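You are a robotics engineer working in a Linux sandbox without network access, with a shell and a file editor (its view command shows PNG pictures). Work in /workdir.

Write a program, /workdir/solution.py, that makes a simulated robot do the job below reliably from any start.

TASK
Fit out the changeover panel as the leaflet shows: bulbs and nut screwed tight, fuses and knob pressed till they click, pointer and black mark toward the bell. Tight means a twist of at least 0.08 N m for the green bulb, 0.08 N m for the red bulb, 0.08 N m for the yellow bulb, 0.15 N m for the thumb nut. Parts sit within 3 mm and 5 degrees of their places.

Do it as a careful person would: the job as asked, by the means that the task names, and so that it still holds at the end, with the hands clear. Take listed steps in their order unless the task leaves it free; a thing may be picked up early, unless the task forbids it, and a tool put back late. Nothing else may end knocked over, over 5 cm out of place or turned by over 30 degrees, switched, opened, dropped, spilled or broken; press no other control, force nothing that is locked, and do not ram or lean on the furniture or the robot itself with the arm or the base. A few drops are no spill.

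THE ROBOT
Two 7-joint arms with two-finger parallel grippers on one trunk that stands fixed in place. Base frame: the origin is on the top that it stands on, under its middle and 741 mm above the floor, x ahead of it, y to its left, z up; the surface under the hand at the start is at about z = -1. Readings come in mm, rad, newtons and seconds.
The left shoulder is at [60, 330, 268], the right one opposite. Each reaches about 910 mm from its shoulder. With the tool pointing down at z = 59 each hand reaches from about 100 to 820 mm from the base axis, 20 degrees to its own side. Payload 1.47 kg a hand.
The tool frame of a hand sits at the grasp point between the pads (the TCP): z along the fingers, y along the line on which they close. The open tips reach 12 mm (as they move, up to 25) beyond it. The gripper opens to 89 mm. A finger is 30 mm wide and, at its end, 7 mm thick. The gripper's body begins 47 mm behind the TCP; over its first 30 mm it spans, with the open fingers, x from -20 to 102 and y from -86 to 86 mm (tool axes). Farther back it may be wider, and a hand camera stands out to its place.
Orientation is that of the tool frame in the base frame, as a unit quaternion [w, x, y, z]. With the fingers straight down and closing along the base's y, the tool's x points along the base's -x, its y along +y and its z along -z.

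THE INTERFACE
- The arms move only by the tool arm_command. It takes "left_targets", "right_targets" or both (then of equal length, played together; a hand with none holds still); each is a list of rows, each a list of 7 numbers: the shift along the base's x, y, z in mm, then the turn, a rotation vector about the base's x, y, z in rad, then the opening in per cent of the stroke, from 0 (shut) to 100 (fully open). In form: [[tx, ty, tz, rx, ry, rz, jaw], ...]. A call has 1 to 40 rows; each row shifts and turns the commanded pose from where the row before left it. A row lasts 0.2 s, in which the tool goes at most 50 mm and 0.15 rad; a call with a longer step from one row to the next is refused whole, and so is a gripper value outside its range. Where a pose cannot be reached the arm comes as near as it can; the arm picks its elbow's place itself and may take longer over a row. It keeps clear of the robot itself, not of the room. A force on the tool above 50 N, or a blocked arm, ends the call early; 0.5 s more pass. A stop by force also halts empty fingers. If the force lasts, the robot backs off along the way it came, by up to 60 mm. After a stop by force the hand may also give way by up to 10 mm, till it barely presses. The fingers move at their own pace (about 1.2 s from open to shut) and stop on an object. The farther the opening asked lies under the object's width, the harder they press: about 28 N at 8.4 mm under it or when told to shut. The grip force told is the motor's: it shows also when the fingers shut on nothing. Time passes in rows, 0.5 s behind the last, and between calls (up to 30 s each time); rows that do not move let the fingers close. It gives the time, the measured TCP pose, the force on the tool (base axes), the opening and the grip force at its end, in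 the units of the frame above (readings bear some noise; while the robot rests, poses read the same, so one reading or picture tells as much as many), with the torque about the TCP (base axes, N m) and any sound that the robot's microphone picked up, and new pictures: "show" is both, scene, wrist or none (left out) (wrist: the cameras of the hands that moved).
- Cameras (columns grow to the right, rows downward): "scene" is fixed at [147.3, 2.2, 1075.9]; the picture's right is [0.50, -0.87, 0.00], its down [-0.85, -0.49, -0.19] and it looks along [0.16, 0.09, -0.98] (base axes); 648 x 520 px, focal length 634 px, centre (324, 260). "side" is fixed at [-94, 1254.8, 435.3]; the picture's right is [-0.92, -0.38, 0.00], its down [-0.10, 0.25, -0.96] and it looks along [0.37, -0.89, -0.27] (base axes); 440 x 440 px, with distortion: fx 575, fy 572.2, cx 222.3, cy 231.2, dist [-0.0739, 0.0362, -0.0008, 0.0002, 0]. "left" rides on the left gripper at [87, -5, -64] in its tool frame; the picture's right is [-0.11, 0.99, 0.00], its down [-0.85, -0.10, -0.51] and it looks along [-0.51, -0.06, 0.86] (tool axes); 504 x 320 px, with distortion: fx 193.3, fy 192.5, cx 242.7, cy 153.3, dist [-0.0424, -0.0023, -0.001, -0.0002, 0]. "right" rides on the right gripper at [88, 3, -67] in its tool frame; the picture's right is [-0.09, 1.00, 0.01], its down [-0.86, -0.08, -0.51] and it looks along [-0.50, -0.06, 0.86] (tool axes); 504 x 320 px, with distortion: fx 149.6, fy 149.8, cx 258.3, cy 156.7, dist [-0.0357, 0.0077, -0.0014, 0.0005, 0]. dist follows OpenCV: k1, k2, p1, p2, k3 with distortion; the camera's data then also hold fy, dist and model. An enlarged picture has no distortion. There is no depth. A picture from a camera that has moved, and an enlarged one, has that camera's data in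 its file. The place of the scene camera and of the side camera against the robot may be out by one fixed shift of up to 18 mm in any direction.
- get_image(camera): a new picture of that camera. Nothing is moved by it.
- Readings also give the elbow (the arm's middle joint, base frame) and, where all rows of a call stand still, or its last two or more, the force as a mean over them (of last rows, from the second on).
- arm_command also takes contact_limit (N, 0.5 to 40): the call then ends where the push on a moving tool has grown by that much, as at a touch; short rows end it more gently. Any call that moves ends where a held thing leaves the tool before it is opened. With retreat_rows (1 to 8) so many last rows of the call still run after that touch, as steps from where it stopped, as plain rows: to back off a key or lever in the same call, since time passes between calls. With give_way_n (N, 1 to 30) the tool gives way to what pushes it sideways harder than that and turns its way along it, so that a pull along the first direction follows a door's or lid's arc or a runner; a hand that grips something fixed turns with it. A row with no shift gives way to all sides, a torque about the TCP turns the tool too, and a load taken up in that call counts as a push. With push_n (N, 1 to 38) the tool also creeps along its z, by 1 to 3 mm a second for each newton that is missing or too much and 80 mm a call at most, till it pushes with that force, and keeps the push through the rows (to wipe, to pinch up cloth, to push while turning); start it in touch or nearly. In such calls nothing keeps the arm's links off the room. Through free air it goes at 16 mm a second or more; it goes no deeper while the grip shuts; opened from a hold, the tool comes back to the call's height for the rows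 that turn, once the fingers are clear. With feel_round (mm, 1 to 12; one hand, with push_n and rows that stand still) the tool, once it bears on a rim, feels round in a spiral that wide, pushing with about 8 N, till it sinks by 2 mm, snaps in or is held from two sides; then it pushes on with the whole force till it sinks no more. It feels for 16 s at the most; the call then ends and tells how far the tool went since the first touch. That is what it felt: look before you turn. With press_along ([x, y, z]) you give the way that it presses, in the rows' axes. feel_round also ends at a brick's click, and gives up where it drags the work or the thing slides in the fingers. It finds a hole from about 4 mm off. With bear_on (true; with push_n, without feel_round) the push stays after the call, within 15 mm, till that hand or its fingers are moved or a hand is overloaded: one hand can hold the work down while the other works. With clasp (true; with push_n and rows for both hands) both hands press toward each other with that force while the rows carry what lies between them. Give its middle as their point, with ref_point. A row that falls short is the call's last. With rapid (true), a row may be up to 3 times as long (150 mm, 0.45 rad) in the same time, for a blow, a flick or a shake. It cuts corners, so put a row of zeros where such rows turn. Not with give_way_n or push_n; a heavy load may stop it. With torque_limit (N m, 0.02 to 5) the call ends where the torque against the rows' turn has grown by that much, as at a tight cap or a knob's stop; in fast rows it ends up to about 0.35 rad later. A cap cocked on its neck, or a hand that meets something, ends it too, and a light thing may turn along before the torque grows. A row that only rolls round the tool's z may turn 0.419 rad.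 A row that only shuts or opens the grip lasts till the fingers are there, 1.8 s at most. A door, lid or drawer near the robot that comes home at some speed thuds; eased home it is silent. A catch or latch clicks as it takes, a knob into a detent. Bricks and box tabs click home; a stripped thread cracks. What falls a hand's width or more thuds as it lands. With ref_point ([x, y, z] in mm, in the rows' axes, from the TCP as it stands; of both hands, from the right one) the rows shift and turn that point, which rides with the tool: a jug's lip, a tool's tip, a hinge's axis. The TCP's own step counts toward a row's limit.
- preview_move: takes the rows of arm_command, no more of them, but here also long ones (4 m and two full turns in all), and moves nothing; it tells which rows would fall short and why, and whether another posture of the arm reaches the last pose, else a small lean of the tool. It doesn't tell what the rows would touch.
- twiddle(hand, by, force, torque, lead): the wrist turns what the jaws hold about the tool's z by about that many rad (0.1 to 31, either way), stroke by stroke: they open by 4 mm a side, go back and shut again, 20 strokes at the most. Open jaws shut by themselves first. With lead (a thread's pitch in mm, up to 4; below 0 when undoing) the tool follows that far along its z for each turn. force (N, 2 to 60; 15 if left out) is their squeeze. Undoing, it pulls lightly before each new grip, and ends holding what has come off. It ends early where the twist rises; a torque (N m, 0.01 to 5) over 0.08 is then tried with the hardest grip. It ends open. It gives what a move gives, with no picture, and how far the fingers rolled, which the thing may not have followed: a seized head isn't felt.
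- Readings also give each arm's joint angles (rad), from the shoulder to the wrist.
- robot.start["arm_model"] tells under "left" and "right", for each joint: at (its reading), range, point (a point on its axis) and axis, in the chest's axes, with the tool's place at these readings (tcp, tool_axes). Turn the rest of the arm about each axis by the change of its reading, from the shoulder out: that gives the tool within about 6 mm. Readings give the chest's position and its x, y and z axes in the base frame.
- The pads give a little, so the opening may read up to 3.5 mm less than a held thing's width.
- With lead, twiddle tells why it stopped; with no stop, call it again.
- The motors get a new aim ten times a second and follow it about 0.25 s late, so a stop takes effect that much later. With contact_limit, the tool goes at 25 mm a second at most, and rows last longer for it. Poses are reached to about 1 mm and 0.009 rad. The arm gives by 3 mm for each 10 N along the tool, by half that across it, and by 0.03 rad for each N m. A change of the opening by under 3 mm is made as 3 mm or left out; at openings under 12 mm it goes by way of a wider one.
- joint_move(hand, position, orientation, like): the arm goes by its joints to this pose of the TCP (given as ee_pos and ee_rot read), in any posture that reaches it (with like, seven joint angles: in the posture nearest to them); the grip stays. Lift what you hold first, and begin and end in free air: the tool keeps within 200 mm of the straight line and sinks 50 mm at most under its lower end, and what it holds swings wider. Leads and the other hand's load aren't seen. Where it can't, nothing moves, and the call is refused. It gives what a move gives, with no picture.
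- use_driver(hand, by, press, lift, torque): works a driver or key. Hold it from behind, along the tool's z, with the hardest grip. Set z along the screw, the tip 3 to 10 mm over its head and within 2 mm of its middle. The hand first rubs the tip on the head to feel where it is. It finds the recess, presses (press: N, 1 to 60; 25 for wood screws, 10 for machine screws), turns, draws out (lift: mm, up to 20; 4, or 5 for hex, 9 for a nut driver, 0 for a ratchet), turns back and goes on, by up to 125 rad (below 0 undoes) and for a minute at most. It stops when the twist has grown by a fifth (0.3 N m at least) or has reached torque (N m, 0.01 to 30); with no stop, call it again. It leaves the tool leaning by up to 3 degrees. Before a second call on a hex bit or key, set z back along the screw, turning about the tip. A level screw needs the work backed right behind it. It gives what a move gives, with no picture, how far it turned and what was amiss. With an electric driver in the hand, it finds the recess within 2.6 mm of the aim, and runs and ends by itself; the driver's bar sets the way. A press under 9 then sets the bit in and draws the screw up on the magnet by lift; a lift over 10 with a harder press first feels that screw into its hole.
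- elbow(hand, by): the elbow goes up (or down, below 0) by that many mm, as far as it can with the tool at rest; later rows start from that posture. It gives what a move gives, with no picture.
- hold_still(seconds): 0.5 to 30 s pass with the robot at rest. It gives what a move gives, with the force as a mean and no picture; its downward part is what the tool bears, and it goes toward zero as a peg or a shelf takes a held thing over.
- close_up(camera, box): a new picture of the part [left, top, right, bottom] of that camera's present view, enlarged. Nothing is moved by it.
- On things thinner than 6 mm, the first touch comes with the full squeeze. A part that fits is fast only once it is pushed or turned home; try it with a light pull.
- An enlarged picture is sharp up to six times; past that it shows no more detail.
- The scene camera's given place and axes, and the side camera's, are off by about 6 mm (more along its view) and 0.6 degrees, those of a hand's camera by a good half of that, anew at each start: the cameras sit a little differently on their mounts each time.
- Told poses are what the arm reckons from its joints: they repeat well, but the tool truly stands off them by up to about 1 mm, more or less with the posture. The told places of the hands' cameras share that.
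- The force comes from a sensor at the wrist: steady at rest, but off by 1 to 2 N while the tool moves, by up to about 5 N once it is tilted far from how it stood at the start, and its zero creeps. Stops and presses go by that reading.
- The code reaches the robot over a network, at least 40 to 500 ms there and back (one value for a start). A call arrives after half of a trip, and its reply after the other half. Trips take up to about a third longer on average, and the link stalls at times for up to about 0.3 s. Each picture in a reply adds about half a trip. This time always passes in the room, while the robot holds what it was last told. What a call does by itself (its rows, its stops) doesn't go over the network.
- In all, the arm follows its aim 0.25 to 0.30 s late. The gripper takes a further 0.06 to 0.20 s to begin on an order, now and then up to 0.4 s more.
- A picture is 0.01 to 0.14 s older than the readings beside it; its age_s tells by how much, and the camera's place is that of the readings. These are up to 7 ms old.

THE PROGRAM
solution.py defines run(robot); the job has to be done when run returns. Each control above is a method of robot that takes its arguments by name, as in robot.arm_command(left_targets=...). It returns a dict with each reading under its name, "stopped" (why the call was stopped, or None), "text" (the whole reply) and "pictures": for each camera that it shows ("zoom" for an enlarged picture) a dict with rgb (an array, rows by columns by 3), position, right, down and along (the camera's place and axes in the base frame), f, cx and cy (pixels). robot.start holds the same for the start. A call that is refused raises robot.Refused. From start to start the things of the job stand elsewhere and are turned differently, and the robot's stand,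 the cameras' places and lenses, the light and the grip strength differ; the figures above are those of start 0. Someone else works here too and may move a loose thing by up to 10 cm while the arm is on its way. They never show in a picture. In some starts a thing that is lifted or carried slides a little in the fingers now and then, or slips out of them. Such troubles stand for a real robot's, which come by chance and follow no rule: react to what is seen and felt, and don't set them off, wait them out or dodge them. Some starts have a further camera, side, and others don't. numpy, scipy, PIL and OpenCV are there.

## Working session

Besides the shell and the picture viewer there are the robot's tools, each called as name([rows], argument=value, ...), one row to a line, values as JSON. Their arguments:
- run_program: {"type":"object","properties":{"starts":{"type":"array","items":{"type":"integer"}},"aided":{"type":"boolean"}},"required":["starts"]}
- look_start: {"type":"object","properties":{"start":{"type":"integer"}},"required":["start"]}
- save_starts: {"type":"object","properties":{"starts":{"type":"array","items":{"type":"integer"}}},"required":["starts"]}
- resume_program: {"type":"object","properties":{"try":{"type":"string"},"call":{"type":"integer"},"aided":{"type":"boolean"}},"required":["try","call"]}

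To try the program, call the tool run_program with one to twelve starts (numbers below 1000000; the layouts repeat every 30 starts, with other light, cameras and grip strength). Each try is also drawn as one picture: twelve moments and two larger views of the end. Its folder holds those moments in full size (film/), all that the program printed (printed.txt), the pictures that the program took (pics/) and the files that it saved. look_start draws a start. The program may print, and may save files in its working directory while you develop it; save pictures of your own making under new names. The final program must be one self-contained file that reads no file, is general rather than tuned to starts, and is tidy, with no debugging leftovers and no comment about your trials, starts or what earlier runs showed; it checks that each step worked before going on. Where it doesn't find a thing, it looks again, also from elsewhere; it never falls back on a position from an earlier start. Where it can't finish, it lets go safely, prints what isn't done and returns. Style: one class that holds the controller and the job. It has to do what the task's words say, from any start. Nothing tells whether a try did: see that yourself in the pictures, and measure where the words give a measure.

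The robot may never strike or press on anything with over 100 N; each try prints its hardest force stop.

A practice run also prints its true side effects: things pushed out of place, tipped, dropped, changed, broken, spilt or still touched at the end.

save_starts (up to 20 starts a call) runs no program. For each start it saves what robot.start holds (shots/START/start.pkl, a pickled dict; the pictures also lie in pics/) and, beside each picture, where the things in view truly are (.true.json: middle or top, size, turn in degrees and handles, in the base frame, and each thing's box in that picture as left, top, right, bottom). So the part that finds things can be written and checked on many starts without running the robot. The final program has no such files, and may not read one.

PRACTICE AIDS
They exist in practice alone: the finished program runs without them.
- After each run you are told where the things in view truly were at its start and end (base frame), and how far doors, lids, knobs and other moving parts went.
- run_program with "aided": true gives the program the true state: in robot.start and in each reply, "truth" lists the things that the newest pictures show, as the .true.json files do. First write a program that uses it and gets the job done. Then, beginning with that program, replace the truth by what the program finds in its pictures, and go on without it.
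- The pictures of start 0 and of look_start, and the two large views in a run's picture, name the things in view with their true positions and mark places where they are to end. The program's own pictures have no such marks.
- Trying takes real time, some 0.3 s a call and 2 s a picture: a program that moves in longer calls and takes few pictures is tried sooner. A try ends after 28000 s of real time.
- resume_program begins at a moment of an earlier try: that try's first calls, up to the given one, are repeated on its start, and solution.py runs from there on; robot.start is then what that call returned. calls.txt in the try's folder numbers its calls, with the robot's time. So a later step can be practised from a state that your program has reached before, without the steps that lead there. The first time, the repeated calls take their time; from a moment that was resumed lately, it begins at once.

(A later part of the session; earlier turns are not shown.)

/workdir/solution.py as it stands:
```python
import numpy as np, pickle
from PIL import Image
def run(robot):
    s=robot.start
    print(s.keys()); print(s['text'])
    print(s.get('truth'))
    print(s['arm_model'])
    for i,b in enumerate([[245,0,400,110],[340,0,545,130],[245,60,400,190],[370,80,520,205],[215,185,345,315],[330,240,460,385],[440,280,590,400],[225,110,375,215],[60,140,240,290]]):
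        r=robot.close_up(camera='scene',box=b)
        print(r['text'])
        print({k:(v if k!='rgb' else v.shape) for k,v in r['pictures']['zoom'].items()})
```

View /workdir/pics/m0.png

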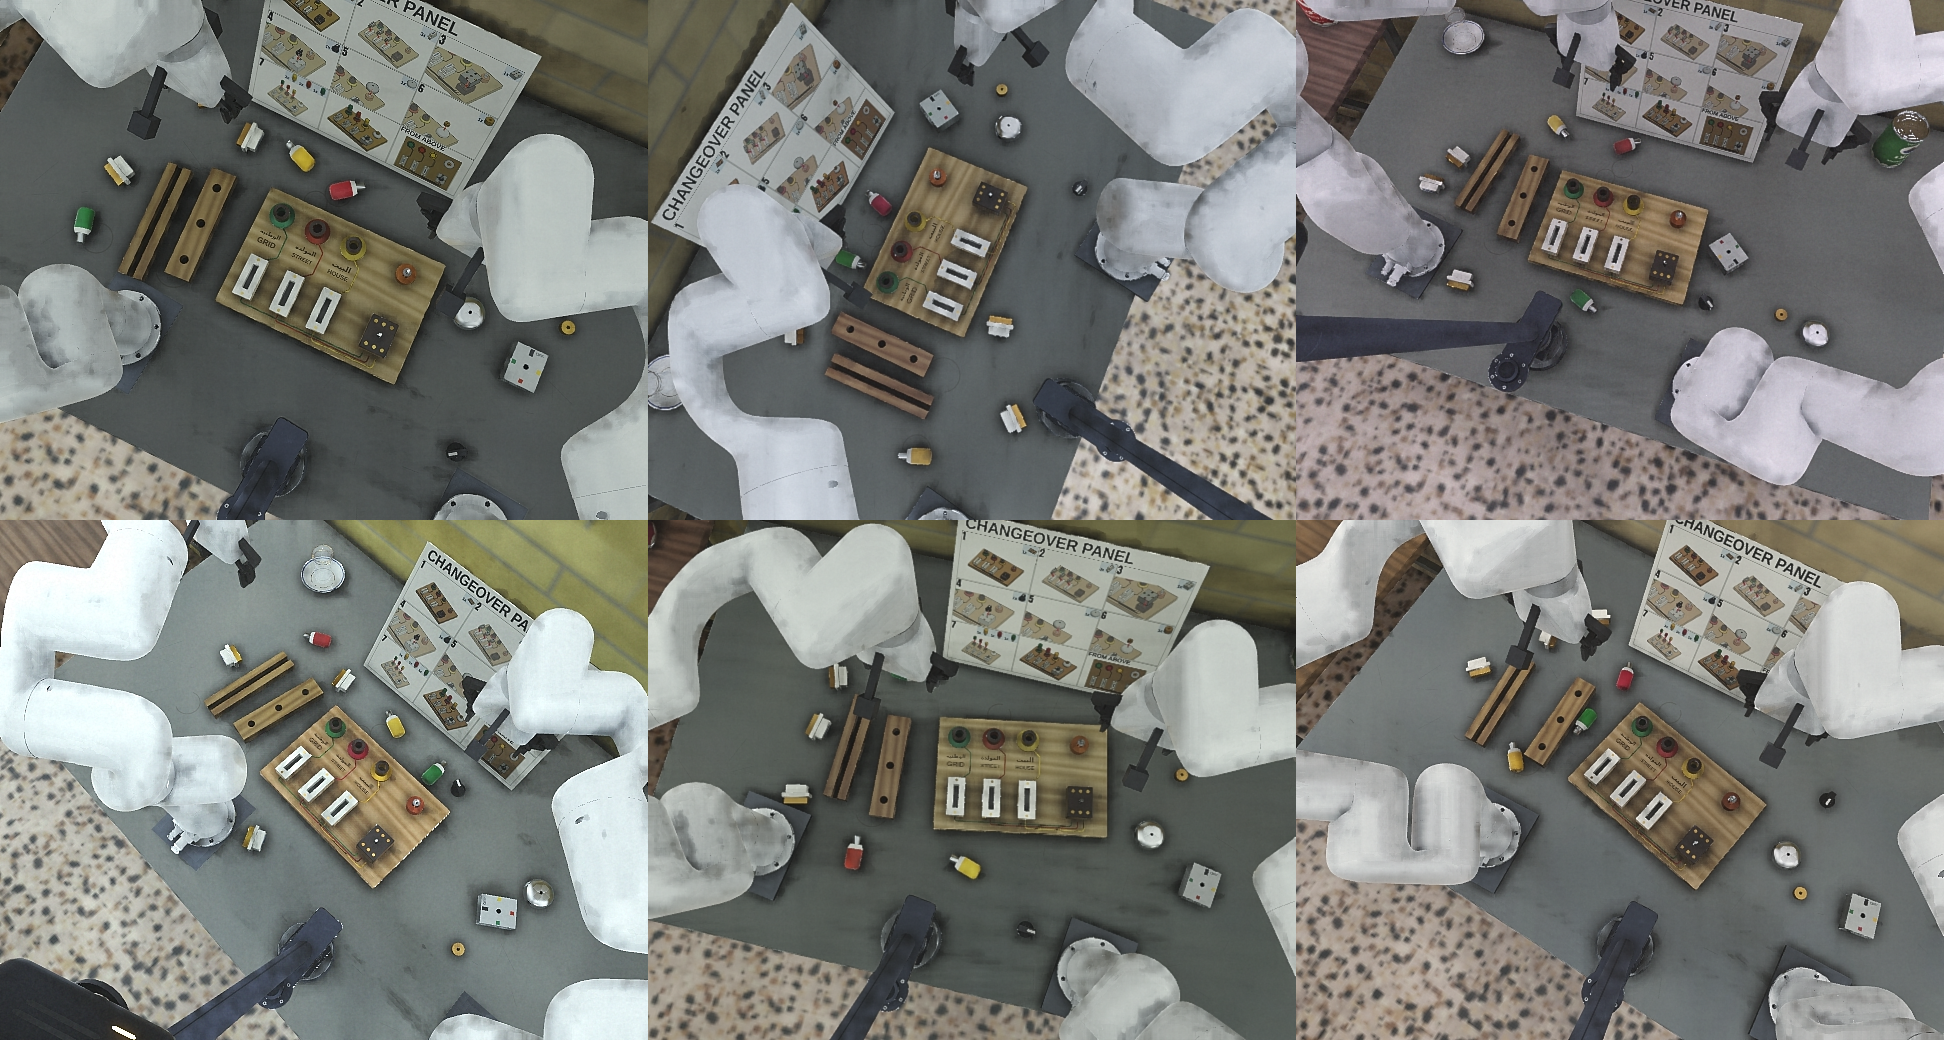

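View /workdir/pics/m6.png

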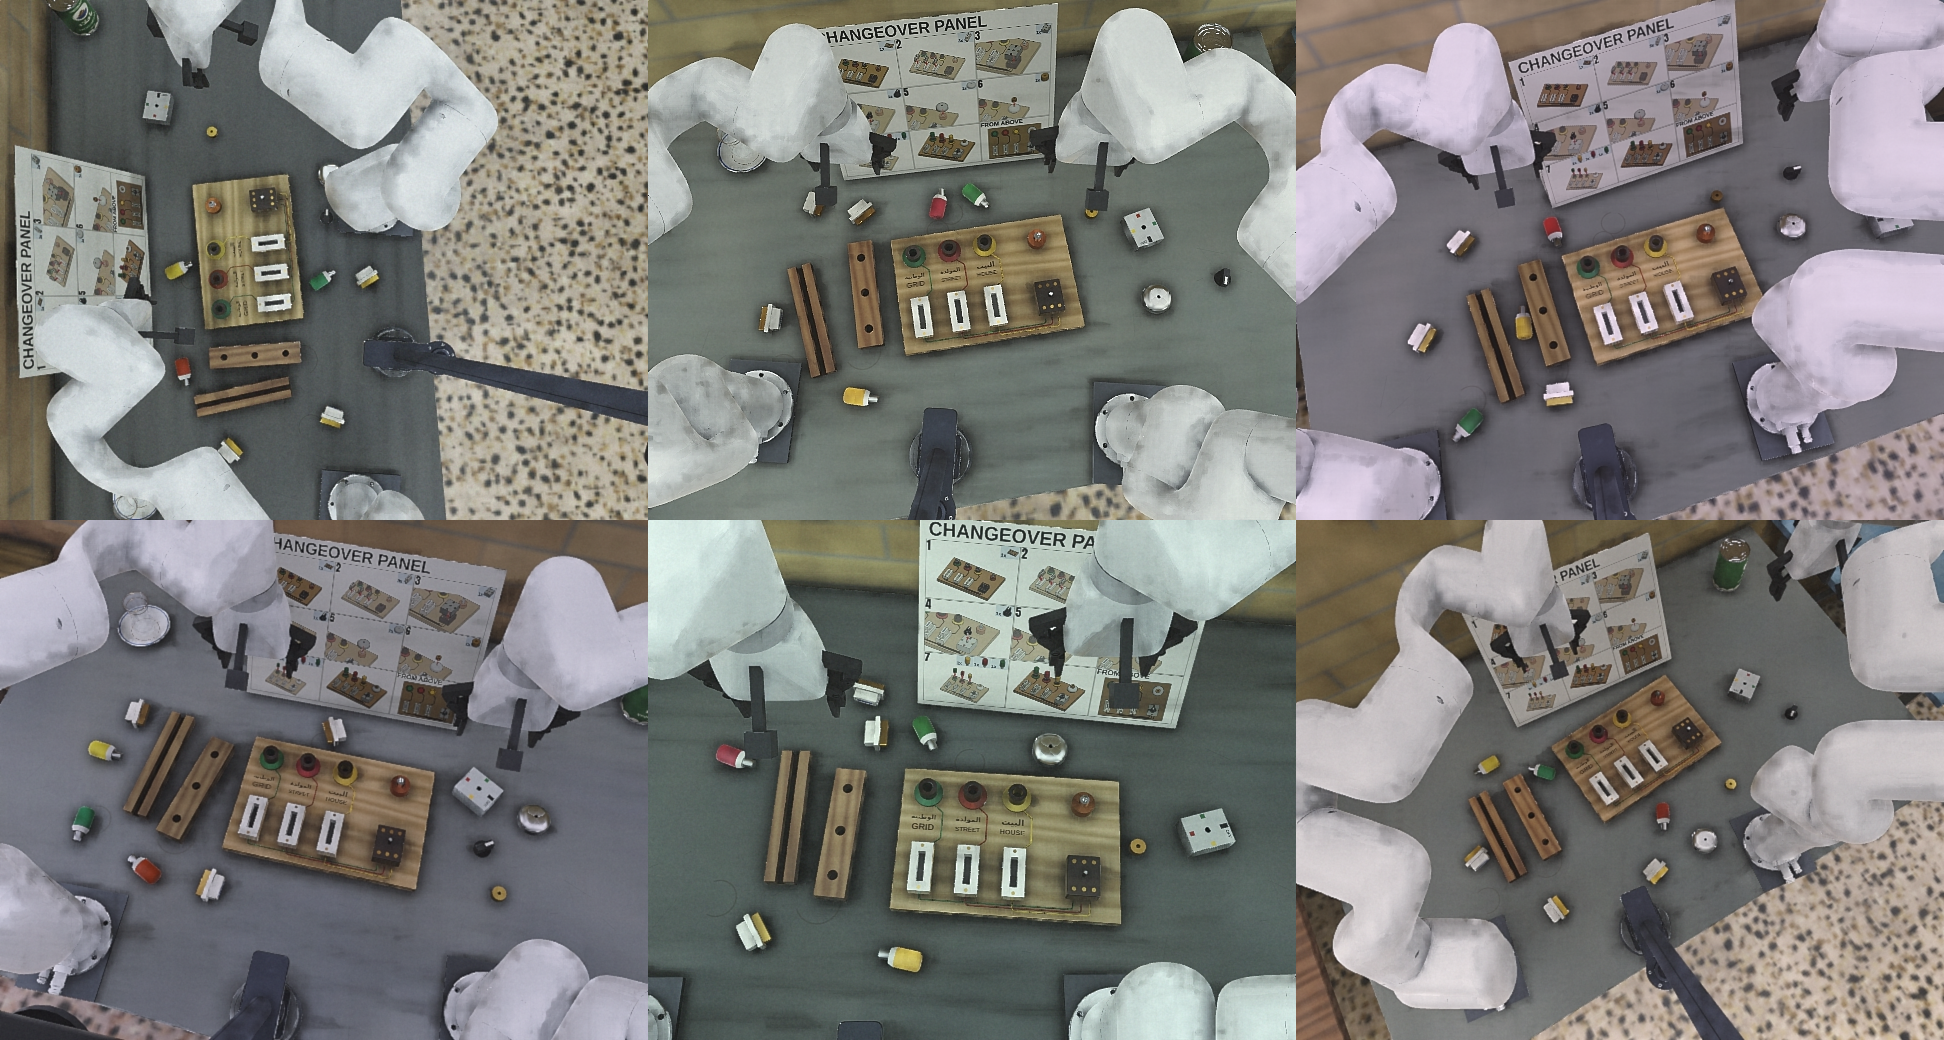

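View /workdir/pics/m12.png

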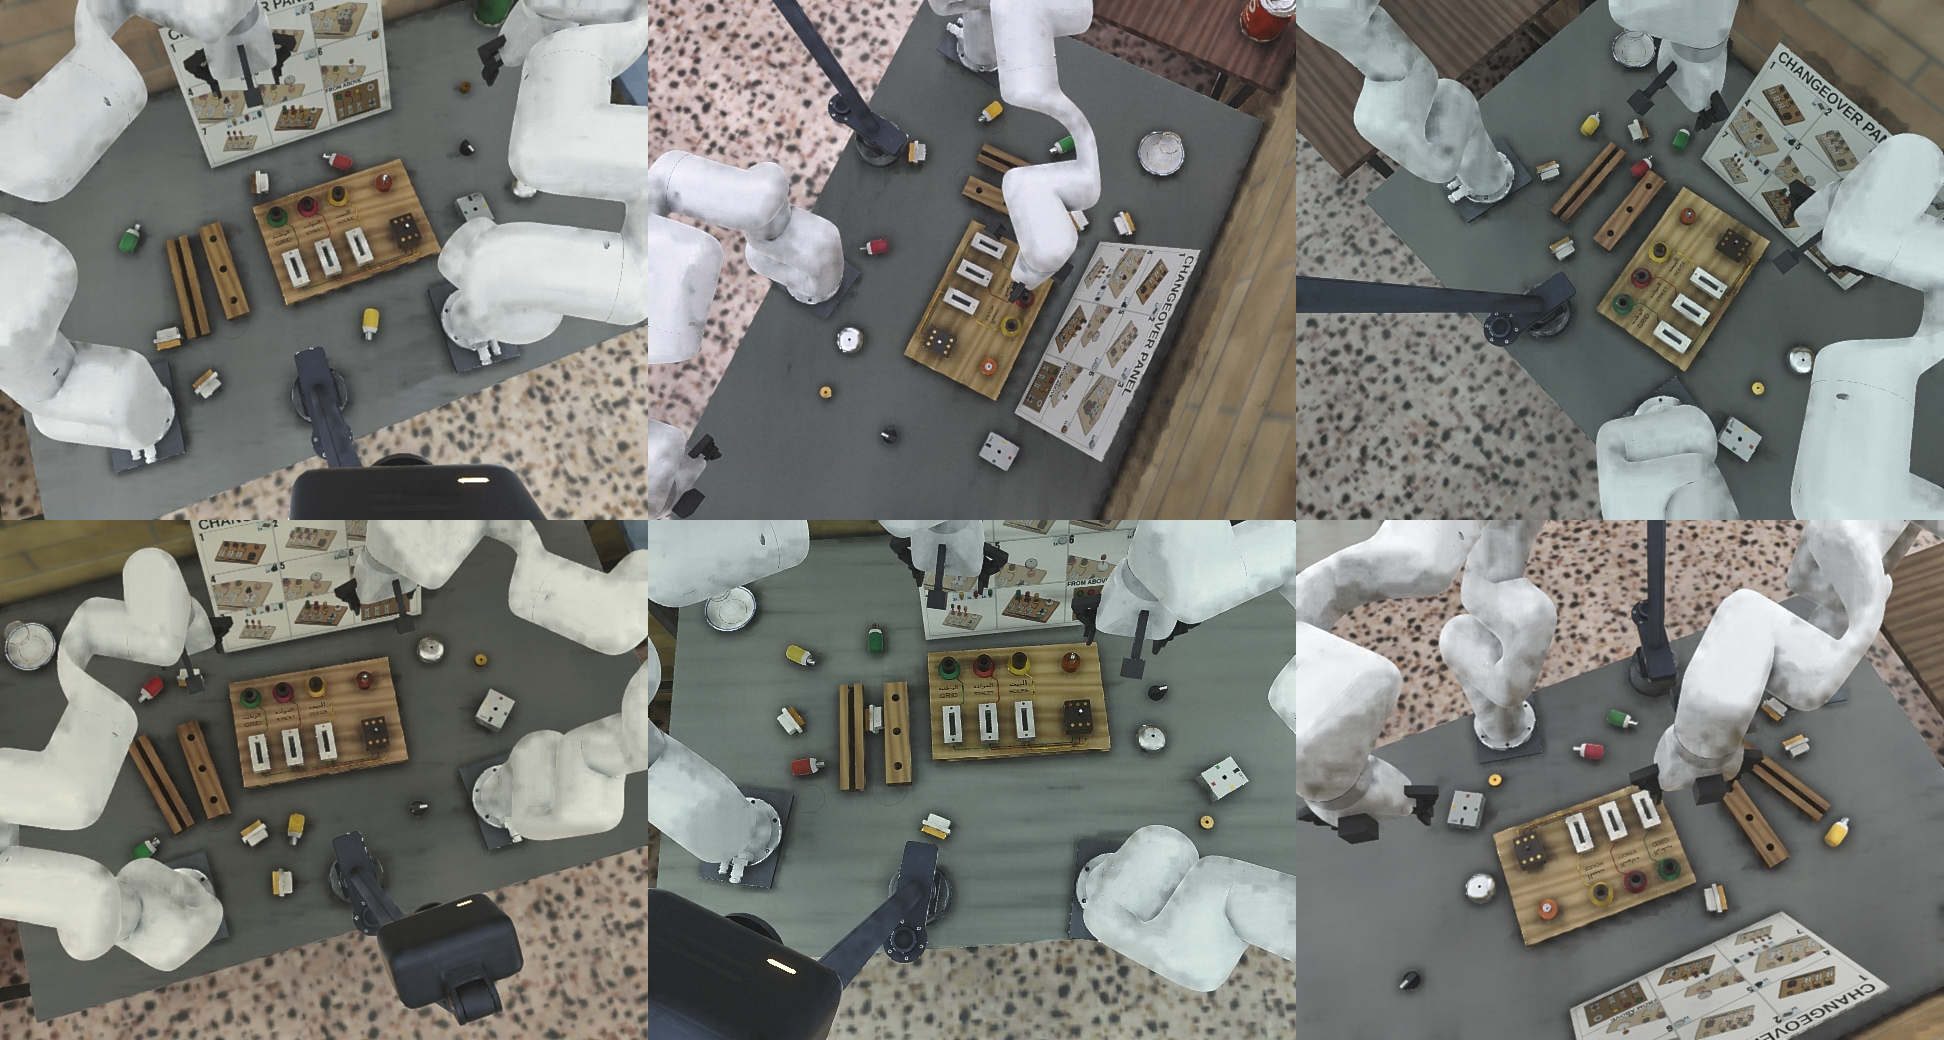

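```bash
cd /workdir; mkdir -p dev
python3 - <<'E'
import pickle, numpy as np
from scipy.spatial.transform import Rotation as R
from PIL import Image
ims=[]
for s in range(20):
    d=pickle.load(open(f'shots/{s}/start.pkl','rb'))
    o=[]
    for h in ['left','right']:
        p=d['pictures'][h]; Rm=R.from_quat(d[h+'_ee_rot'],scalar_first=True).as_matrix()
        o.append(f"{(Rm.T@(p['position']-d[h+'_ee_pos'])).round(0)} {(Rm.T@p['along']).round(2)} {p['rgb'].shape[:2]} {p.get('model')} {p.get('dist',[0])[:2]}")
    print(s,*o, d['pictures']['scene'].get('dist'), d['pictures']['side']['position'].round(), d['chest position'])
    ims.append(d['pictures']['side']['rgb'])
print(set(i.shape for i in ims))
Image.fromarray(np.vstack([np.hstack(ims[1:4]),np.hstack(ims[5:8])])).save('pics/side.png')
E
```

```text
0 [ 87.  -5. -64.] [-0.51 -0.06  0.86] (320, 504) radial [-0.0424 -0.0023] [ 88.   2. -66.] [-0.5  -0.06  0.86] (320, 504) radial [-0.0357  0.0077] None [ -94. 1255.  435.] [-0.1, -0.0, 268.0]
1 [ 92.   2. -64.] [-0.45 -0.03  0.89] (320, 504) radial [-0.058   0.0087] [ 95.  -4. -69.] [-0.51 -0.07  0.86] (320, 504) radial [-0.0538  0.0077] None [  78. -952.  390.] [-0.1, 0.3, 268.2]
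2 [ 89.  -3. -67.] [-0.56  0.01  0.83] (320, 504) radial [-0.0396  0.0314] [ 95.  -4. -69.] [-0.47  0.03  0.88] (320, 504) radial [-0.0775  0.0306] None [ 261. -969.  334.] [-0.0, 0.1, 268.1]
3 [ 93.   4. -64.] [-0.45 -0.    0.89] (320, 504) radial [-0.0658  0.015 ] [ 92.  -2. -67.] [-0.48 -0.06  0.88] (320, 504) radial [-0.0433  0.0131] None [ 539. 1014.  426.] [-0.0, -0.0, 268.0]
4 [ 96.  -2. -69.] [-0.44  0.06  0.9 ] (320, 504) radial [-0.0449  0.0212] [ 93.  -6. -65.] [-0.45 -0.03  0.89] (320, 504) radial [-0.0126  0.0024] None [ 186. -951.  454.] [-0.1, 0.1, 267.9]
5 [ 87.  -5. -63.] [-0.47 -0.05  0.88] (320, 504) radial [-0.0716  0.0221] [ 94.  -2. -66.] [-0.54 -0.04  0.84] (320, 504) radial [-0.047   0.0051] None [  84. -745.  545.] [0.2, 0.1, 267.9]
6 [ 88.  -0. -62.] [-0.56  0.05  0.82] (320, 504) radial [-0.0655  0.02  ] [ 87.  -2. -64.] [-0.52  0.    0.85] (320, 504) radial [-0.0873  0.0077] None [  123. -1125.   546.] [-0.0, 0.0, 267.9]
7 [ 91.   0. -63.] [-0.45  0.04  0.89] (320, 504) radial [-0.014  0.011] [ 92.   2. -67.] [-0.59  0.02  0.81] (320, 504) radial [-0.0779  0.0089] None [ 668. -895.  340.] [0.1, 0.1, 267.9]
8 [ 95.   4. -68.] [-0.54 -0.03  0.84] (320, 504) radial [-0.0307 -0.0034] [ 95.   4. -67.] [-0.49  0.05  0.87] (320, 504) radial [-0.0635  0.0142] None [501. 698. 360.] [0.1, -0.1, 268.0]
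9 [ 86.  -0. -65.] [-0.47  0.02  0.88] (320, 504) radial [-0.0286  0.0075] [ 93.   4. -66.] [-0.55  0.01  0.84] (320, 504) radial [-0.0461  0.0037] None [ 93. 909. 347.] [-0.0, -0.0, 267.9]
10 [ 89.   2. -68.] [-0.47  0.03  0.88] (320, 504) radial [-0.0345 -0.0054] [ 86.   0. -63.] [-0.51 -0.04  0.86] (320, 504) radial [-0.0706  0.0218] None [  69. -962.  330.] [0.1, 0.1, 268.1]
11 [ 83.   4. -62.] [-0.51  0.    0.86] (320, 504) radial [-0.0652  0.0138] [ 91.   6. -62.] [-0.56  0.04  0.83] (320, 504) radial [-0.077   0.0031] None [572. 642. 458.] [-0.2, 0.1, 268.0]
12 [ 93.  -6. -66.] [-0.44 -0.02  0.9 ] (320, 504) radial [-0.0213  0.0106] [ 96.   6. -69.] [-0.49  0.02  0.87] (320, 504) radial [-0.0476  0.0193] None [-237. -897.  466.] [0.0, -0.1, 268.0]
13 [ 92.   3. -62.] [-0.44 -0.05  0.9 ] (320, 504) radial [-0.0907  0.0146] [ 94.   0. -68.] [-0.48 -0.06  0.87] (320, 504) radial [-0.0478  0.0088] None [-626. 1738.  577.] [-0.0, -0.0, 268.0]
14 [ 85.  -1. -64.] [-0.47 -0.03  0.88] (320, 504) radial [-0.0729  0.0183] [ 87.   6. -68.] [-0.49  0.01  0.87] (320, 504) radial [-0.0912  0.0213] None [ 164. -960.  459.] [0.1, -0.0, 268.0]
15 [ 88.  -1. -64.] [-0.54 -0.05  0.84] (320, 504) radial [-0.0726  0.0093] [ 85.   2. -63.] [-0.58 -0.02  0.82] (320, 504) radial [-0.0398 -0.004 ] None [ 558. -780.  424.] [-0.0, -0.0, 267.9]
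16 [ 90.   5. -64.] [-0.56 -0.06  0.83] (320, 504) radial [-0.0419 -0.0109] [ 88.   2. -63.] [-0.57 -0.02  0.82] (320, 504) radial [-0.0481  0.0124] None [ 292. -983.  531.] [0.1, 0.2, 268.0]
17 [ 93.   0. -66.] [-0.57 -0.    0.82] (320, 504) radial [-0.0475  0.0032] [ 87.   6. -62.] [-0.46 -0.05  0.89] (320, 504) radial [-0.0812  0.0251] None [  193. -1031.   464.] [0.0, -0.1, 268.0]
18 [ 90.  -4. -63.] [-0.56  0.03  0.82] (320, 504) radial [-0.045 -0.006] [ 92.   1. -66.] [-0.48  0.06  0.88] (320, 504) radial [-0.0466  0.0152] None [749. 772. 545.] [0.0, 0.0, 267.7]
19 [ 88.   3. -68.] [-0.54 -0.03  0.84] (320, 504) radial [-0.0377  0.0017] [ 84.  -1. -65.] [-0.46 -0.    0.89] (320, 504) radial [-0.0688  0.0074] None [ 246. -920.  370.] [0.1, 0.0, 268.0]
{(440, 440, 3)}
```

View /workdir/pics/side.png

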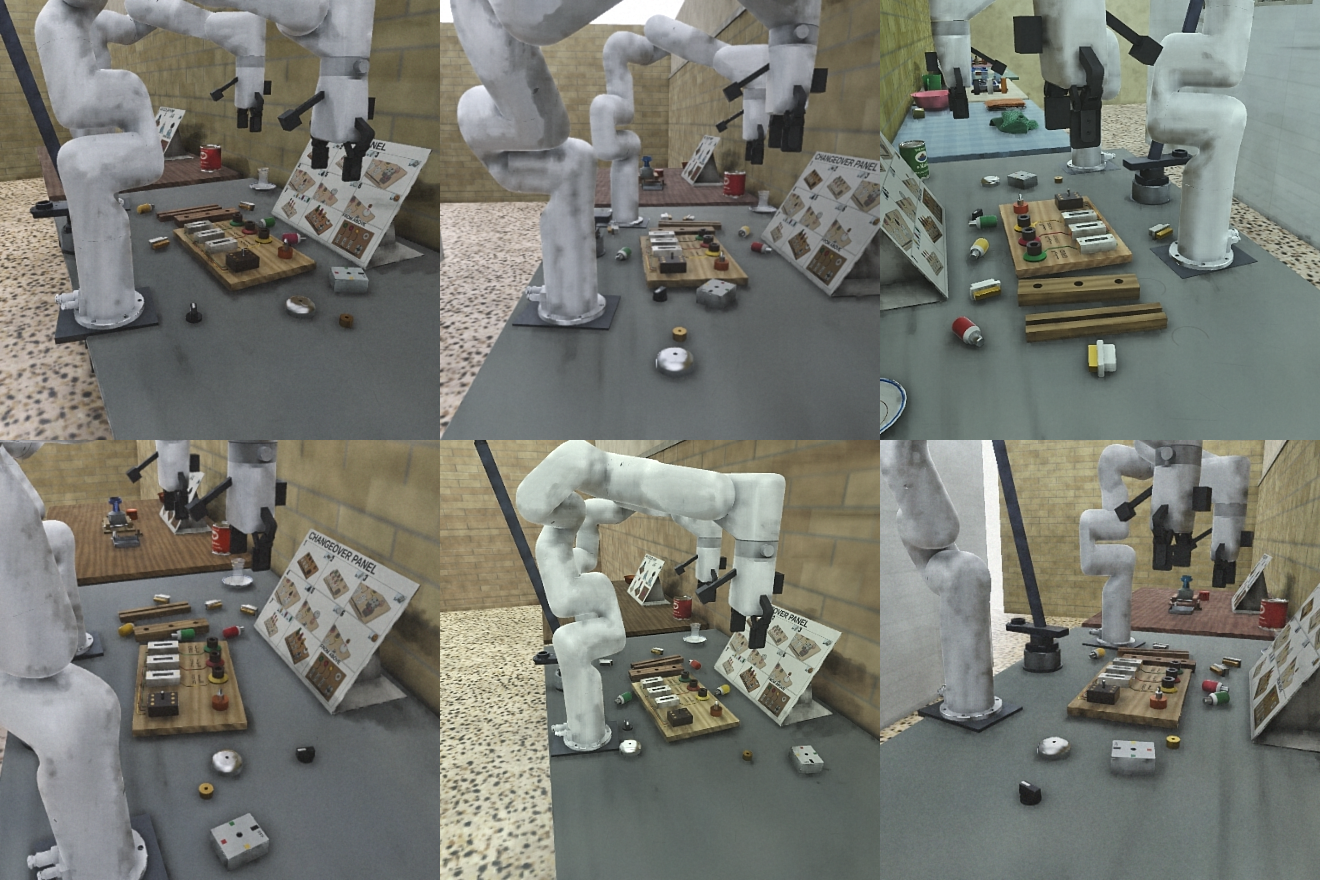

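```bash
cd /workdir; cat > dev/xlib.py <<'E'
import numpy as np, pickle, time, cv2
from scipy.spatial.transform import Rotation as Ro
np.set_printoptions(precision=2,suppress=True,linewidth=200)
def rv(v): return Ro.from_rotvec(v).as_matrix()
def Rz(d): return rv([0,0,np.radians(d)])
def Ry(d): return rv([0,np.radians(d),0])
def Rx(d): return rv([np.radians(d),0,0])
DOWN=np.diag([-1.,1,-1])
class X:
    def __init__(s,robot):
        s.r=robot; s.s=robot.start; s.jaw={h:min(100,s.s[h+'_grip_width']/.888) for h in('left','right')}; s.n=0; s.log=[]
        s.cam={}
        for h in('left','right'):
            p=s.s['pictures'].get(h) or robot.get_image(camera=h)['pictures'][h]
            P,R=s.pose(h)
            s.cam[h]=(R.T@(p['position']-P),R.T@np.array([p['right'],p['down'],p['along']]).T,p)
    def pose(s,h): return np.array(s.s[h+'_ee_pos']),Ro.from_quat(s.s[h+'_ee_rot'],scalar_first=True).as_matrix()
    def upd(s,r):
        if 'left_ee_pos' in r: s.s=r
        s.log.append({k:v for k,v in r.items() if k!='pictures'}); return r
    def rep(s,h,t=''):
        r=s.s
        extra=[l for l in r['text'].split('\n') if not l.startswith(('left_','right_','chest','time'))]
        print(t,'t',r['time'],r[h+'_ee_pos'],'F',r[h+'_force'],'T',r[h+'_ft_torque'],'w',r[h+'_grip_width'],r[h+'_finger_force'],'q',r[h+'_joint angles'],extra)
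    def cmd(s,h,rows,**k): return s.upd(s.r.arm_command(**{h+'_targets':[[float(x) for x in r] for r in rows]},**k))
    def go(s,h,p,R=None,step=40,hold=0,**k):
        P0,R0=s.pose(h); R=R0 if R is None else R
        d=np.array(p)-P0; w=Ro.from_matrix(R@R0.T).as_rotvec()
        n=int(max(1,np.ceil(np.linalg.norm(d)/step),np.ceil(np.linalg.norm(w)/.13)))
        return s.cmd(h,[[*(d/n),*(w/n),s.jaw[h]]]*n+[[0]*6+[s.jaw[h]]]*hold,**k)
    def grip(s,h,mm):
        s.jaw[h]=min(100,mm/.888); return s.cmd(h,[[0]*6+[s.jaw[h]]]*2)
    def zoom(s,h,pt,half,tag=None):
        P,R=s.pose(h); cp,cR,p=s.cam[h]
        c=(R@cR).T@(np.array(pt)-P-R@cp); u=p['f']*c[0]/c[2]+p['cx']; v=p['f']*c[1]/c[2]+p['cy']; r=p['f']*half/c[2]
        b=[int(max(0,u-r*1.575)),int(max(0,v-r)),int(min(504,u+r*1.575)),int(min(320,v+r))]
        z=s.r.close_up(camera=h,box=b)['pictures']['zoom']
        z=dict(z); z['tool']=(P,R); z['hand']=h
        if tag: pickle.dump(z,open(f'{tag}.pkl','wb'))
        return z
    def view(s,h,pt,dist,yaw,tilt):
        cp,cR,_=s.cam[h]; R=Rz(yaw)@Ry(tilt)@DOWN
        return s.go(h,np.array(pt)-R@cR[:,2]*dist-R@cp,R,hold=2)
    def T(s,name,i=0): return [t for t in s.r.start['truth'] if name in t['name']][i]
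E
cat dev/xlib.py > solution.py; cat >> solution.py <<'E'
def run(robot):
    x=X(robot); t0=time.time()
    print(x.go('right',[330,-200,220],DOWN)['text'])
    for name,h,pt in [('switch','right',[268,-47,30]),('post','right',[378,-40,35]),('gong','right',[373,-163,9]),('nut','right',[434,-318,6]),('cover','right',[336,-282,14]),
                      ('fuse','left',[287,487,10]),('bulb','left',[470,228,13]),('socket','left',[360,135,25]),('base','left',[255,125,25])]:
        for k,(yaw,tilt,d) in enumerate([(0,30,190),(0,-10,190),(80,-10,190),(-80,-10,190)]):
            r=x.view(h,pt,d,yaw,tilt); x.rep(h,f'{name}{k}')
            x.zoom(h,pt,45,f'{name}{k}')
        x.go(h,x.pose(h)[0]+[0,0,40],DOWN)
    print(time.time()-t0)
    pickle.dump(x.log,open('log.pkl','wb'))
E
```

```text
(no output)
```

run_program(starts=[0], aided=true)

```text
start 0: the program ran to its end; ended at 137 s after 82 calls; force stops 0; side effects: none; picture: runs/003_start0/film.png
truly, at the start (base frame, mm): changeover panel middle [299.0, 65.0, 32.0], turned -85.0 degrees; switch cover middle [336.0, -282.0, 14.0], turned -85.0 degrees; bell gong middle [373.0, -163.0, 9.0], turned -20.0 degrees; green bulb middle [171.0, 485.0, 13.0], turned 104.0 degrees; red bulb middle [458.0, 123.0, 13.0], turned 81.0 degrees; yellow bulb middle [470.0, 228.0, 13.0], turned -108.0 degrees; porcelain fuse middle [287.0, 487.0, 10.0], turned -21.0 degrees; porcelain fuse middle [455.0, 320.0, 10.0], turned -84.0 degrees; porcelain fuse middle [485.0, 424.0, 10.0], turned 40.0 degrees; pointer knob middle [160.0, -250.0, 10.0], turned 38.0 degrees; thumb nut middle [434.0, -318.0, 6.0], turned -46.0 degrees; bulb block middle [275.0, 310.0, 11.0], turned -82.0 degrees; grooved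 block middle [242.0, 382.0, 9.0], turned -82.0 degrees; leaflet middle [624.0, 162.0, 132.0], turned -87.0 degrees; istikan tea glass middle [571.0, 607.0, 44.0], turned -29.0 degrees
truly, at the end (base frame, mm): changeover panel middle [299.0, 65.0, 32.0], turned -85.0 degrees; switch cover middle [336.0, -282.0, 14.0], turned -85.0 degrees; bell gong middle [373.0, -163.0, 9.0], turned -20.0 degrees; green bulb middle [171.0, 485.0, 13.0], turned 104.0 degrees; red bulb middle [458.0, 123.0, 13.0], turned 81.0 degrees; yellow bulb middle [470.0, 228.0, 13.0], turned -108.0 degrees; porcelain fuse middle [287.0, 487.0, 10.0], turned -21.0 degrees; porcelain fuse middle [455.0, 320.0, 10.0], turned -84.0 degrees; porcelain fuse middle [485.0, 424.0, 10.0], turned 40.0 degrees; pointer knob middle [160.0, -250.0, 10.0], turned 38.0 degrees; thumb nut middle [434.0, -318.0, 6.0], turned -46.0 degrees; bulb block middle [275.0, 310.0, 11.0], turned -82.0 degrees; grooved block middle [242.0, 382.0, 9.0], turned -82.0 degrees; leaflet middle [624.0, 162.0, 132.0], turned -87.0 degrees; broad beans tin middle [681.0, -402.0, 53.0], turned -121.0 degrees
t joints allow a turn about the tool's z of: [1.047, -5.585]"]
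bulb2 t 97.6 [450.3, 204.4, 108.7] F [0.6, -0.1, -0.1] T [0.02, 0.08, 0.02] w 88.8 0.0 q [2.077, -1.019, -1.471, 2.295, -1.178, 1.433, -0.539] ["left joints allow a turn about the tool's z of: [2.618, -5.236]"]
bulb3 t 102.3 [475.8, 249.0, 108.8] F [0.3, -0.2, -0.2] T [0.02, 0.04, 0.0] w 88.8 0.0 q [1.85, -1.758, -1.306, 2.365, -1.525, 1.712, -3.063] ['left hand out of reach, approached as far as the arm can: row 20 (row 20: joint 7 at its end (1 is at the shoulder); short by 3.0 mm and 0.122 rad)', "left joints allow a turn about the tool's z of: [0.0, -6.109]"]
socket0 t 106.5 [401.8, 151.2, 115.9] F [-0.2, -0.6, -0.1] T [0.07, -0.03, -0.06] w 88.8 0.1 q [2.339, -1.499, -1.426, 1.957, -0.956, 1.868, -1.874] ["left joints allow a turn about the tool's z of: [1.396, -5.76]"]
socket1 t 108.8 [333.3, 151.2, 120.7] F [0.2, -0.1, -0.1] T [0.02, 0.03, 0.0] w 88.8 0.1 q [2.016, -1.468, -1.215, 2.693, -1.375, 1.628, -1.555] ["left joints allow a turn about the tool's z of: [1.396, -6.283]"]
socket2 t 112.1 [340.2, 111.6, 122.1] F [0.3, -0.2, 0.1] T [0.04, 0.05, 0.02] w 88.8 0.0 q [2.311, -1.15, -1.33, 2.412, -1.138, 1.585, -0.145] ["left joints allow a turn about the tool's z of: [2.967, -3.665]"]
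socket3 t 117.3 [369.2, 162.8, 122.6] F [0.0, -0.2, 0.0] T [0.01, 0.0, -0.01] w 88.8 0.0 q [2.061, -2.019, -1.178, 2.574, -1.515, 1.979, -3.065] ['left hand out of reach, approached as far as the arm can: row 22 (row 22: joint 2, 7 at its end (1 is at the shoulder); short by 3.0 mm and 0.052 rad)', "left joints allow a turn about the tool's z of: [0.0, -6.109]"]
base0 t 122.3 [296.4, 141.2, 115.5] F [-0.1, -0.3, -0.1] T [0.06, -0.02, -0.05] w 88.8 0.0 q [2.203, -1.555, -1.393, 2.313, -0.913, 1.766, -1.672] ["left joints allow a turn about the tool's z of: [1.571, -6.283]"]
base1 t 124.6 [228.1, 141.4, 121.3] F [0.3, -0.2, 0.1] T [0.03, 0.04, 0.02] w 88.8 0.1 q [2.072, -1.473, -1.061, 2.901, -1.223, 1.639, -1.292] ["left joints allow a turn about the tool's z of: [1.92, -5.76]"]
base2 t 128.0 [235.3, 101.8, 121.6] F [0.5, -0.1, -0.3] T [0.02, 0.07, 0.0] w 88.8 0.1 q [2.299, -1.047, -1.194, 2.62, -0.979, 1.464, 0.049] ["left joints allow a turn about the tool's z of: [3.316, -3.491]"]
base3 t 133.5 [265.7, 154.5, 121.7] F [0.2, -0.3, -0.2] T [0.03, 0.03, -0.01] w 88.8 0.0 q [1.85, -1.731, -1.192, 2.857, -1.279, 1.655, -2.967] ["left joints allow a turn about the tool's z of: [0.0, -6.283]"]
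123.16331744194031
```

```bash
cd /workdir; ls runs; ls runs/003_start0; head -32 runs/003_start0/printed.txt | cut -c1-250
```

```text
002_start0
003_start0
base0.pkl
base1.pkl
base2.pkl
base3.pkl
bulb0.pkl
bulb1.pkl
bulb2.pkl
bulb3.pkl
calls.txt
cover0.pkl
cover1.pkl
cover2.pkl
cover3.pkl
film
film.png
fuse0.pkl
fuse1.pkl
fuse2.pkl
fuse3.pkl
gong0.pkl
gong1.pkl
gong2.pkl
gong3.pkl
log.pkl
nut0.pkl
nut1.pkl
nut2.pkl
nut3.pkl
pics
post0.pkl
post1.pkl
post2.pkl
post3.pkl
printed.txt
socket0.pkl
socket1.pkl
socket2.pkl
socket3.pkl
solution.py
switch0.pkl
switch1.pkl
switch2.pkl
switch3.pkl
time: 1.6
left_ee_pos: [389.1, 321.8, 304.5]
left_ee_rot: [0.0, 0.0, 1.0, -0.001]
left_force: [-0.1, 0.0, 0.1]
left_ft_torque: [0.0, -0.02, 0.0]
left_grip_width: 88.8
left_finger_force: 0.1
left_joint angles: [0.656, -0.595, -0.482, 2.292, -0.267, 1.396, -2.847]
left_elbow: [-25.0, 425.9, 537.0]
right_ee_pos: [330.0, -199.9, 220.1]
right_ee_rot: [0.0, 0.0, 1.0, 0.001]
right_force: [0.0, -0.1, 0.6]
right_ft_torque: [0.01, -0.01, 0.0]
right_grip_width: 88.8
right_finger_force: 0.0
right_joint angles: [0.677, -0.604, -0.202, 2.595, -0.124, 1.143, -2.58]
right_elbow: [-29.9, -416.0, 538.0]
right joints allow a turn about the tool's z of: [6.283, -1.571]
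chest position: [-0.1, -0.0, 268.0]
chest axes: [[1.0, 0.0, 0.0], [0.0, 1.0, 0.0], [0.0, 0.0, 1.0]]
switch0 t 3.6 [310.1, -37.4, 117.4] F [0.1, 0.3, 0.0] T [-0.03, -0.02, 0.06] w 88.8 0.1 q [0.845, 0.19, -0.168, 2.145, 0.363, 1.257, -2.662] ["right joints allow a turn about the tool's z of: [5.76, -0.349]"]
switch1 t 6.0 [244.7, -38.4, 124.9] F [0.2, -0.4, 0.3] T [0.06, 0.03, 0.01] w 88.8 0.0 q [0.941, -0.318, 0.136, 2.714, -0.176, 0.66, -1.936] ["right joints allow a turn about the tool's z of: [5.934, -1.222]"]
switch2 t 9.3 [254.9, -69.0, 125.5] F [-0.4, -0.1, 0.3] T [0.0, -0.06, -0.01] w 88.8 0.0 q [1.843, -0.764, -1.038, 2.775, -0.806, 0.815, -3.067] ["right joints allow a turn about the tool's z of: [6.283, -0.175]"]
switch3 t 14.8 [271.7, -23.3, 125.4] F [0.5, -0.3, 0.4] T [0.07, 0.07, 0.0] w 88.8 0.1 q [1.611, -0.089, -0.583, 2.421, -0.201, 0.935, -0.581] ["right joints allow a turn about the tool's z of: [3.665, -2.443]"]
post0 t 19.8 [420.4, -31.2, 123.5] F [0.3, 0.5, 0.1] T [-0.06, 0.0, 0.08] w 88.8 0.0 q [1.278, 0.665, -0.915, 1.695, 0.679, 1.599, -2.983] ["right joints allow a turn about the tool's z of: [6.283, -0.175]"]
post1 t 22.1 [353.7, -31.4, 129.3] F [0.0, -0.4, 0.3] T [0.05, 0.01, 0.0] w 88.8 0.0 q [2.695, 0.326, -1.845, 2.485, 0.298, 0.649, -2.513] ["right joints allow a turn about the tool's z of: [3.84, -0.698]"]
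post2 t 23.9 [358.7, -42.9, 129.3] F [0.2, -0.7, 0.2] T [0.09, 0.03, 0.01] w 88.8 0.1 q [3.054, 0.206, -2.26, 2.548, 0.211, 0.564, -3.068] ['right hand out of reach, approached as far as the arm can: row 5 (row 5: joint 1, 7 at its end (1 is at the s
post3 t 28.2 [382.4, -13.5, 129.3] F [0.6, -0.3, 0.6] T [0.06, 0.07, -0.02] w 88.8 0.1 q [2.073, 0.532, -1.344, 2.129, 0.436, 1.035, -1.257] ["right joints allow a turn about the tool's z of: [2.443, -2.094]"]
gong0 t 33.2 [415.5, -153.9, 97.1] F [0.1, 0.9, 0.0] T [-0.1, -0.02, 0.1] w 88.8 0.1 q [0.998, 0.417, -0.7, 1.995, 0.407, 1.375, -3.063] ["right joints allow a turn about the tool's z of: [6.283, 0.0]"]
gong1 t 35.5 [348.7, -154.2, 103.5] F [-0.1, -0.7, 0.5] T [0.1, 0.01, 0.01] w 88.8 0.0 q [1.058, -0.353, -0.524, 2.789, -0.504, 0.565, -2.18] ["right joints allow a turn about the tool's z of: [6.283, -1.396]"]
gong2 t 38.6 [358.2, -180.7, 103.0] F [-0.5, 0.1, 0.0] T [-0.05, -0.06, -0.02] w 88.8 0.0 q [1.909, -2.023, -1.267, 2.667, -1.546, 1.929, -3.061] ['right hand out of reach, approached as far as the arm can: row 11 (row 11: joint 2, 7 at its end (1 is
gong3 t 44.0 [377.4, -139.6, 103.9] F [0.4, -0.6, 0.2] T [0.1, 0.06, -0.01] w 88.8 0.0 q [2.278, -1.372, -1.353, 2.389, -1.316, 1.74, -0.199] ["right joints allow a turn about the tool's z of: [3.84, -2.793]"]
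```

```bash
cd /workdir; python3 - <<'E'
import pickle, numpy as np
from PIL import Image
def M(names,out):
    rows=[np.hstack([pickle.load(open(f'runs/003_start0/{n}{k}.pkl','rb'))['rgb'] for k in range(4)]) for n in names]
    Image.fromarray(np.vstack(rows)).save(out)
M(['switch','post','gong','nut'],'pics/a.png');M(['cover','fuse','bulb','socket','base'],'pics/b.png')
z=pickle.load(open(f'runs/003_start0/nut0.pkl','rb'));print({k:v for k,v in z.items() if k!='rgb'})
E
```

```text
{'position': array([ 433.1, -306.2,  195.1]), 'right': array([ 0.0805,  0.9948, -0.0628]), 'down': array([ 0.9967, -0.08  ,  0.0113]), 'along': array([ 0.0062, -0.0636, -0.998 ]), 'f': 659.3, 'cx': 253.3, 'cy': 162.3, 'age_s': 0.104, 'tool': (array([ 476.6, -309.3,   93.5]), array([[-0.8677806 ,  0.00477173, -0.4969246 ],
       [ 0.00682934,  0.99997398, -0.00232382],
       [ 0.49690058, -0.00541023, -0.86779061]])), 'hand': 'right'}
```

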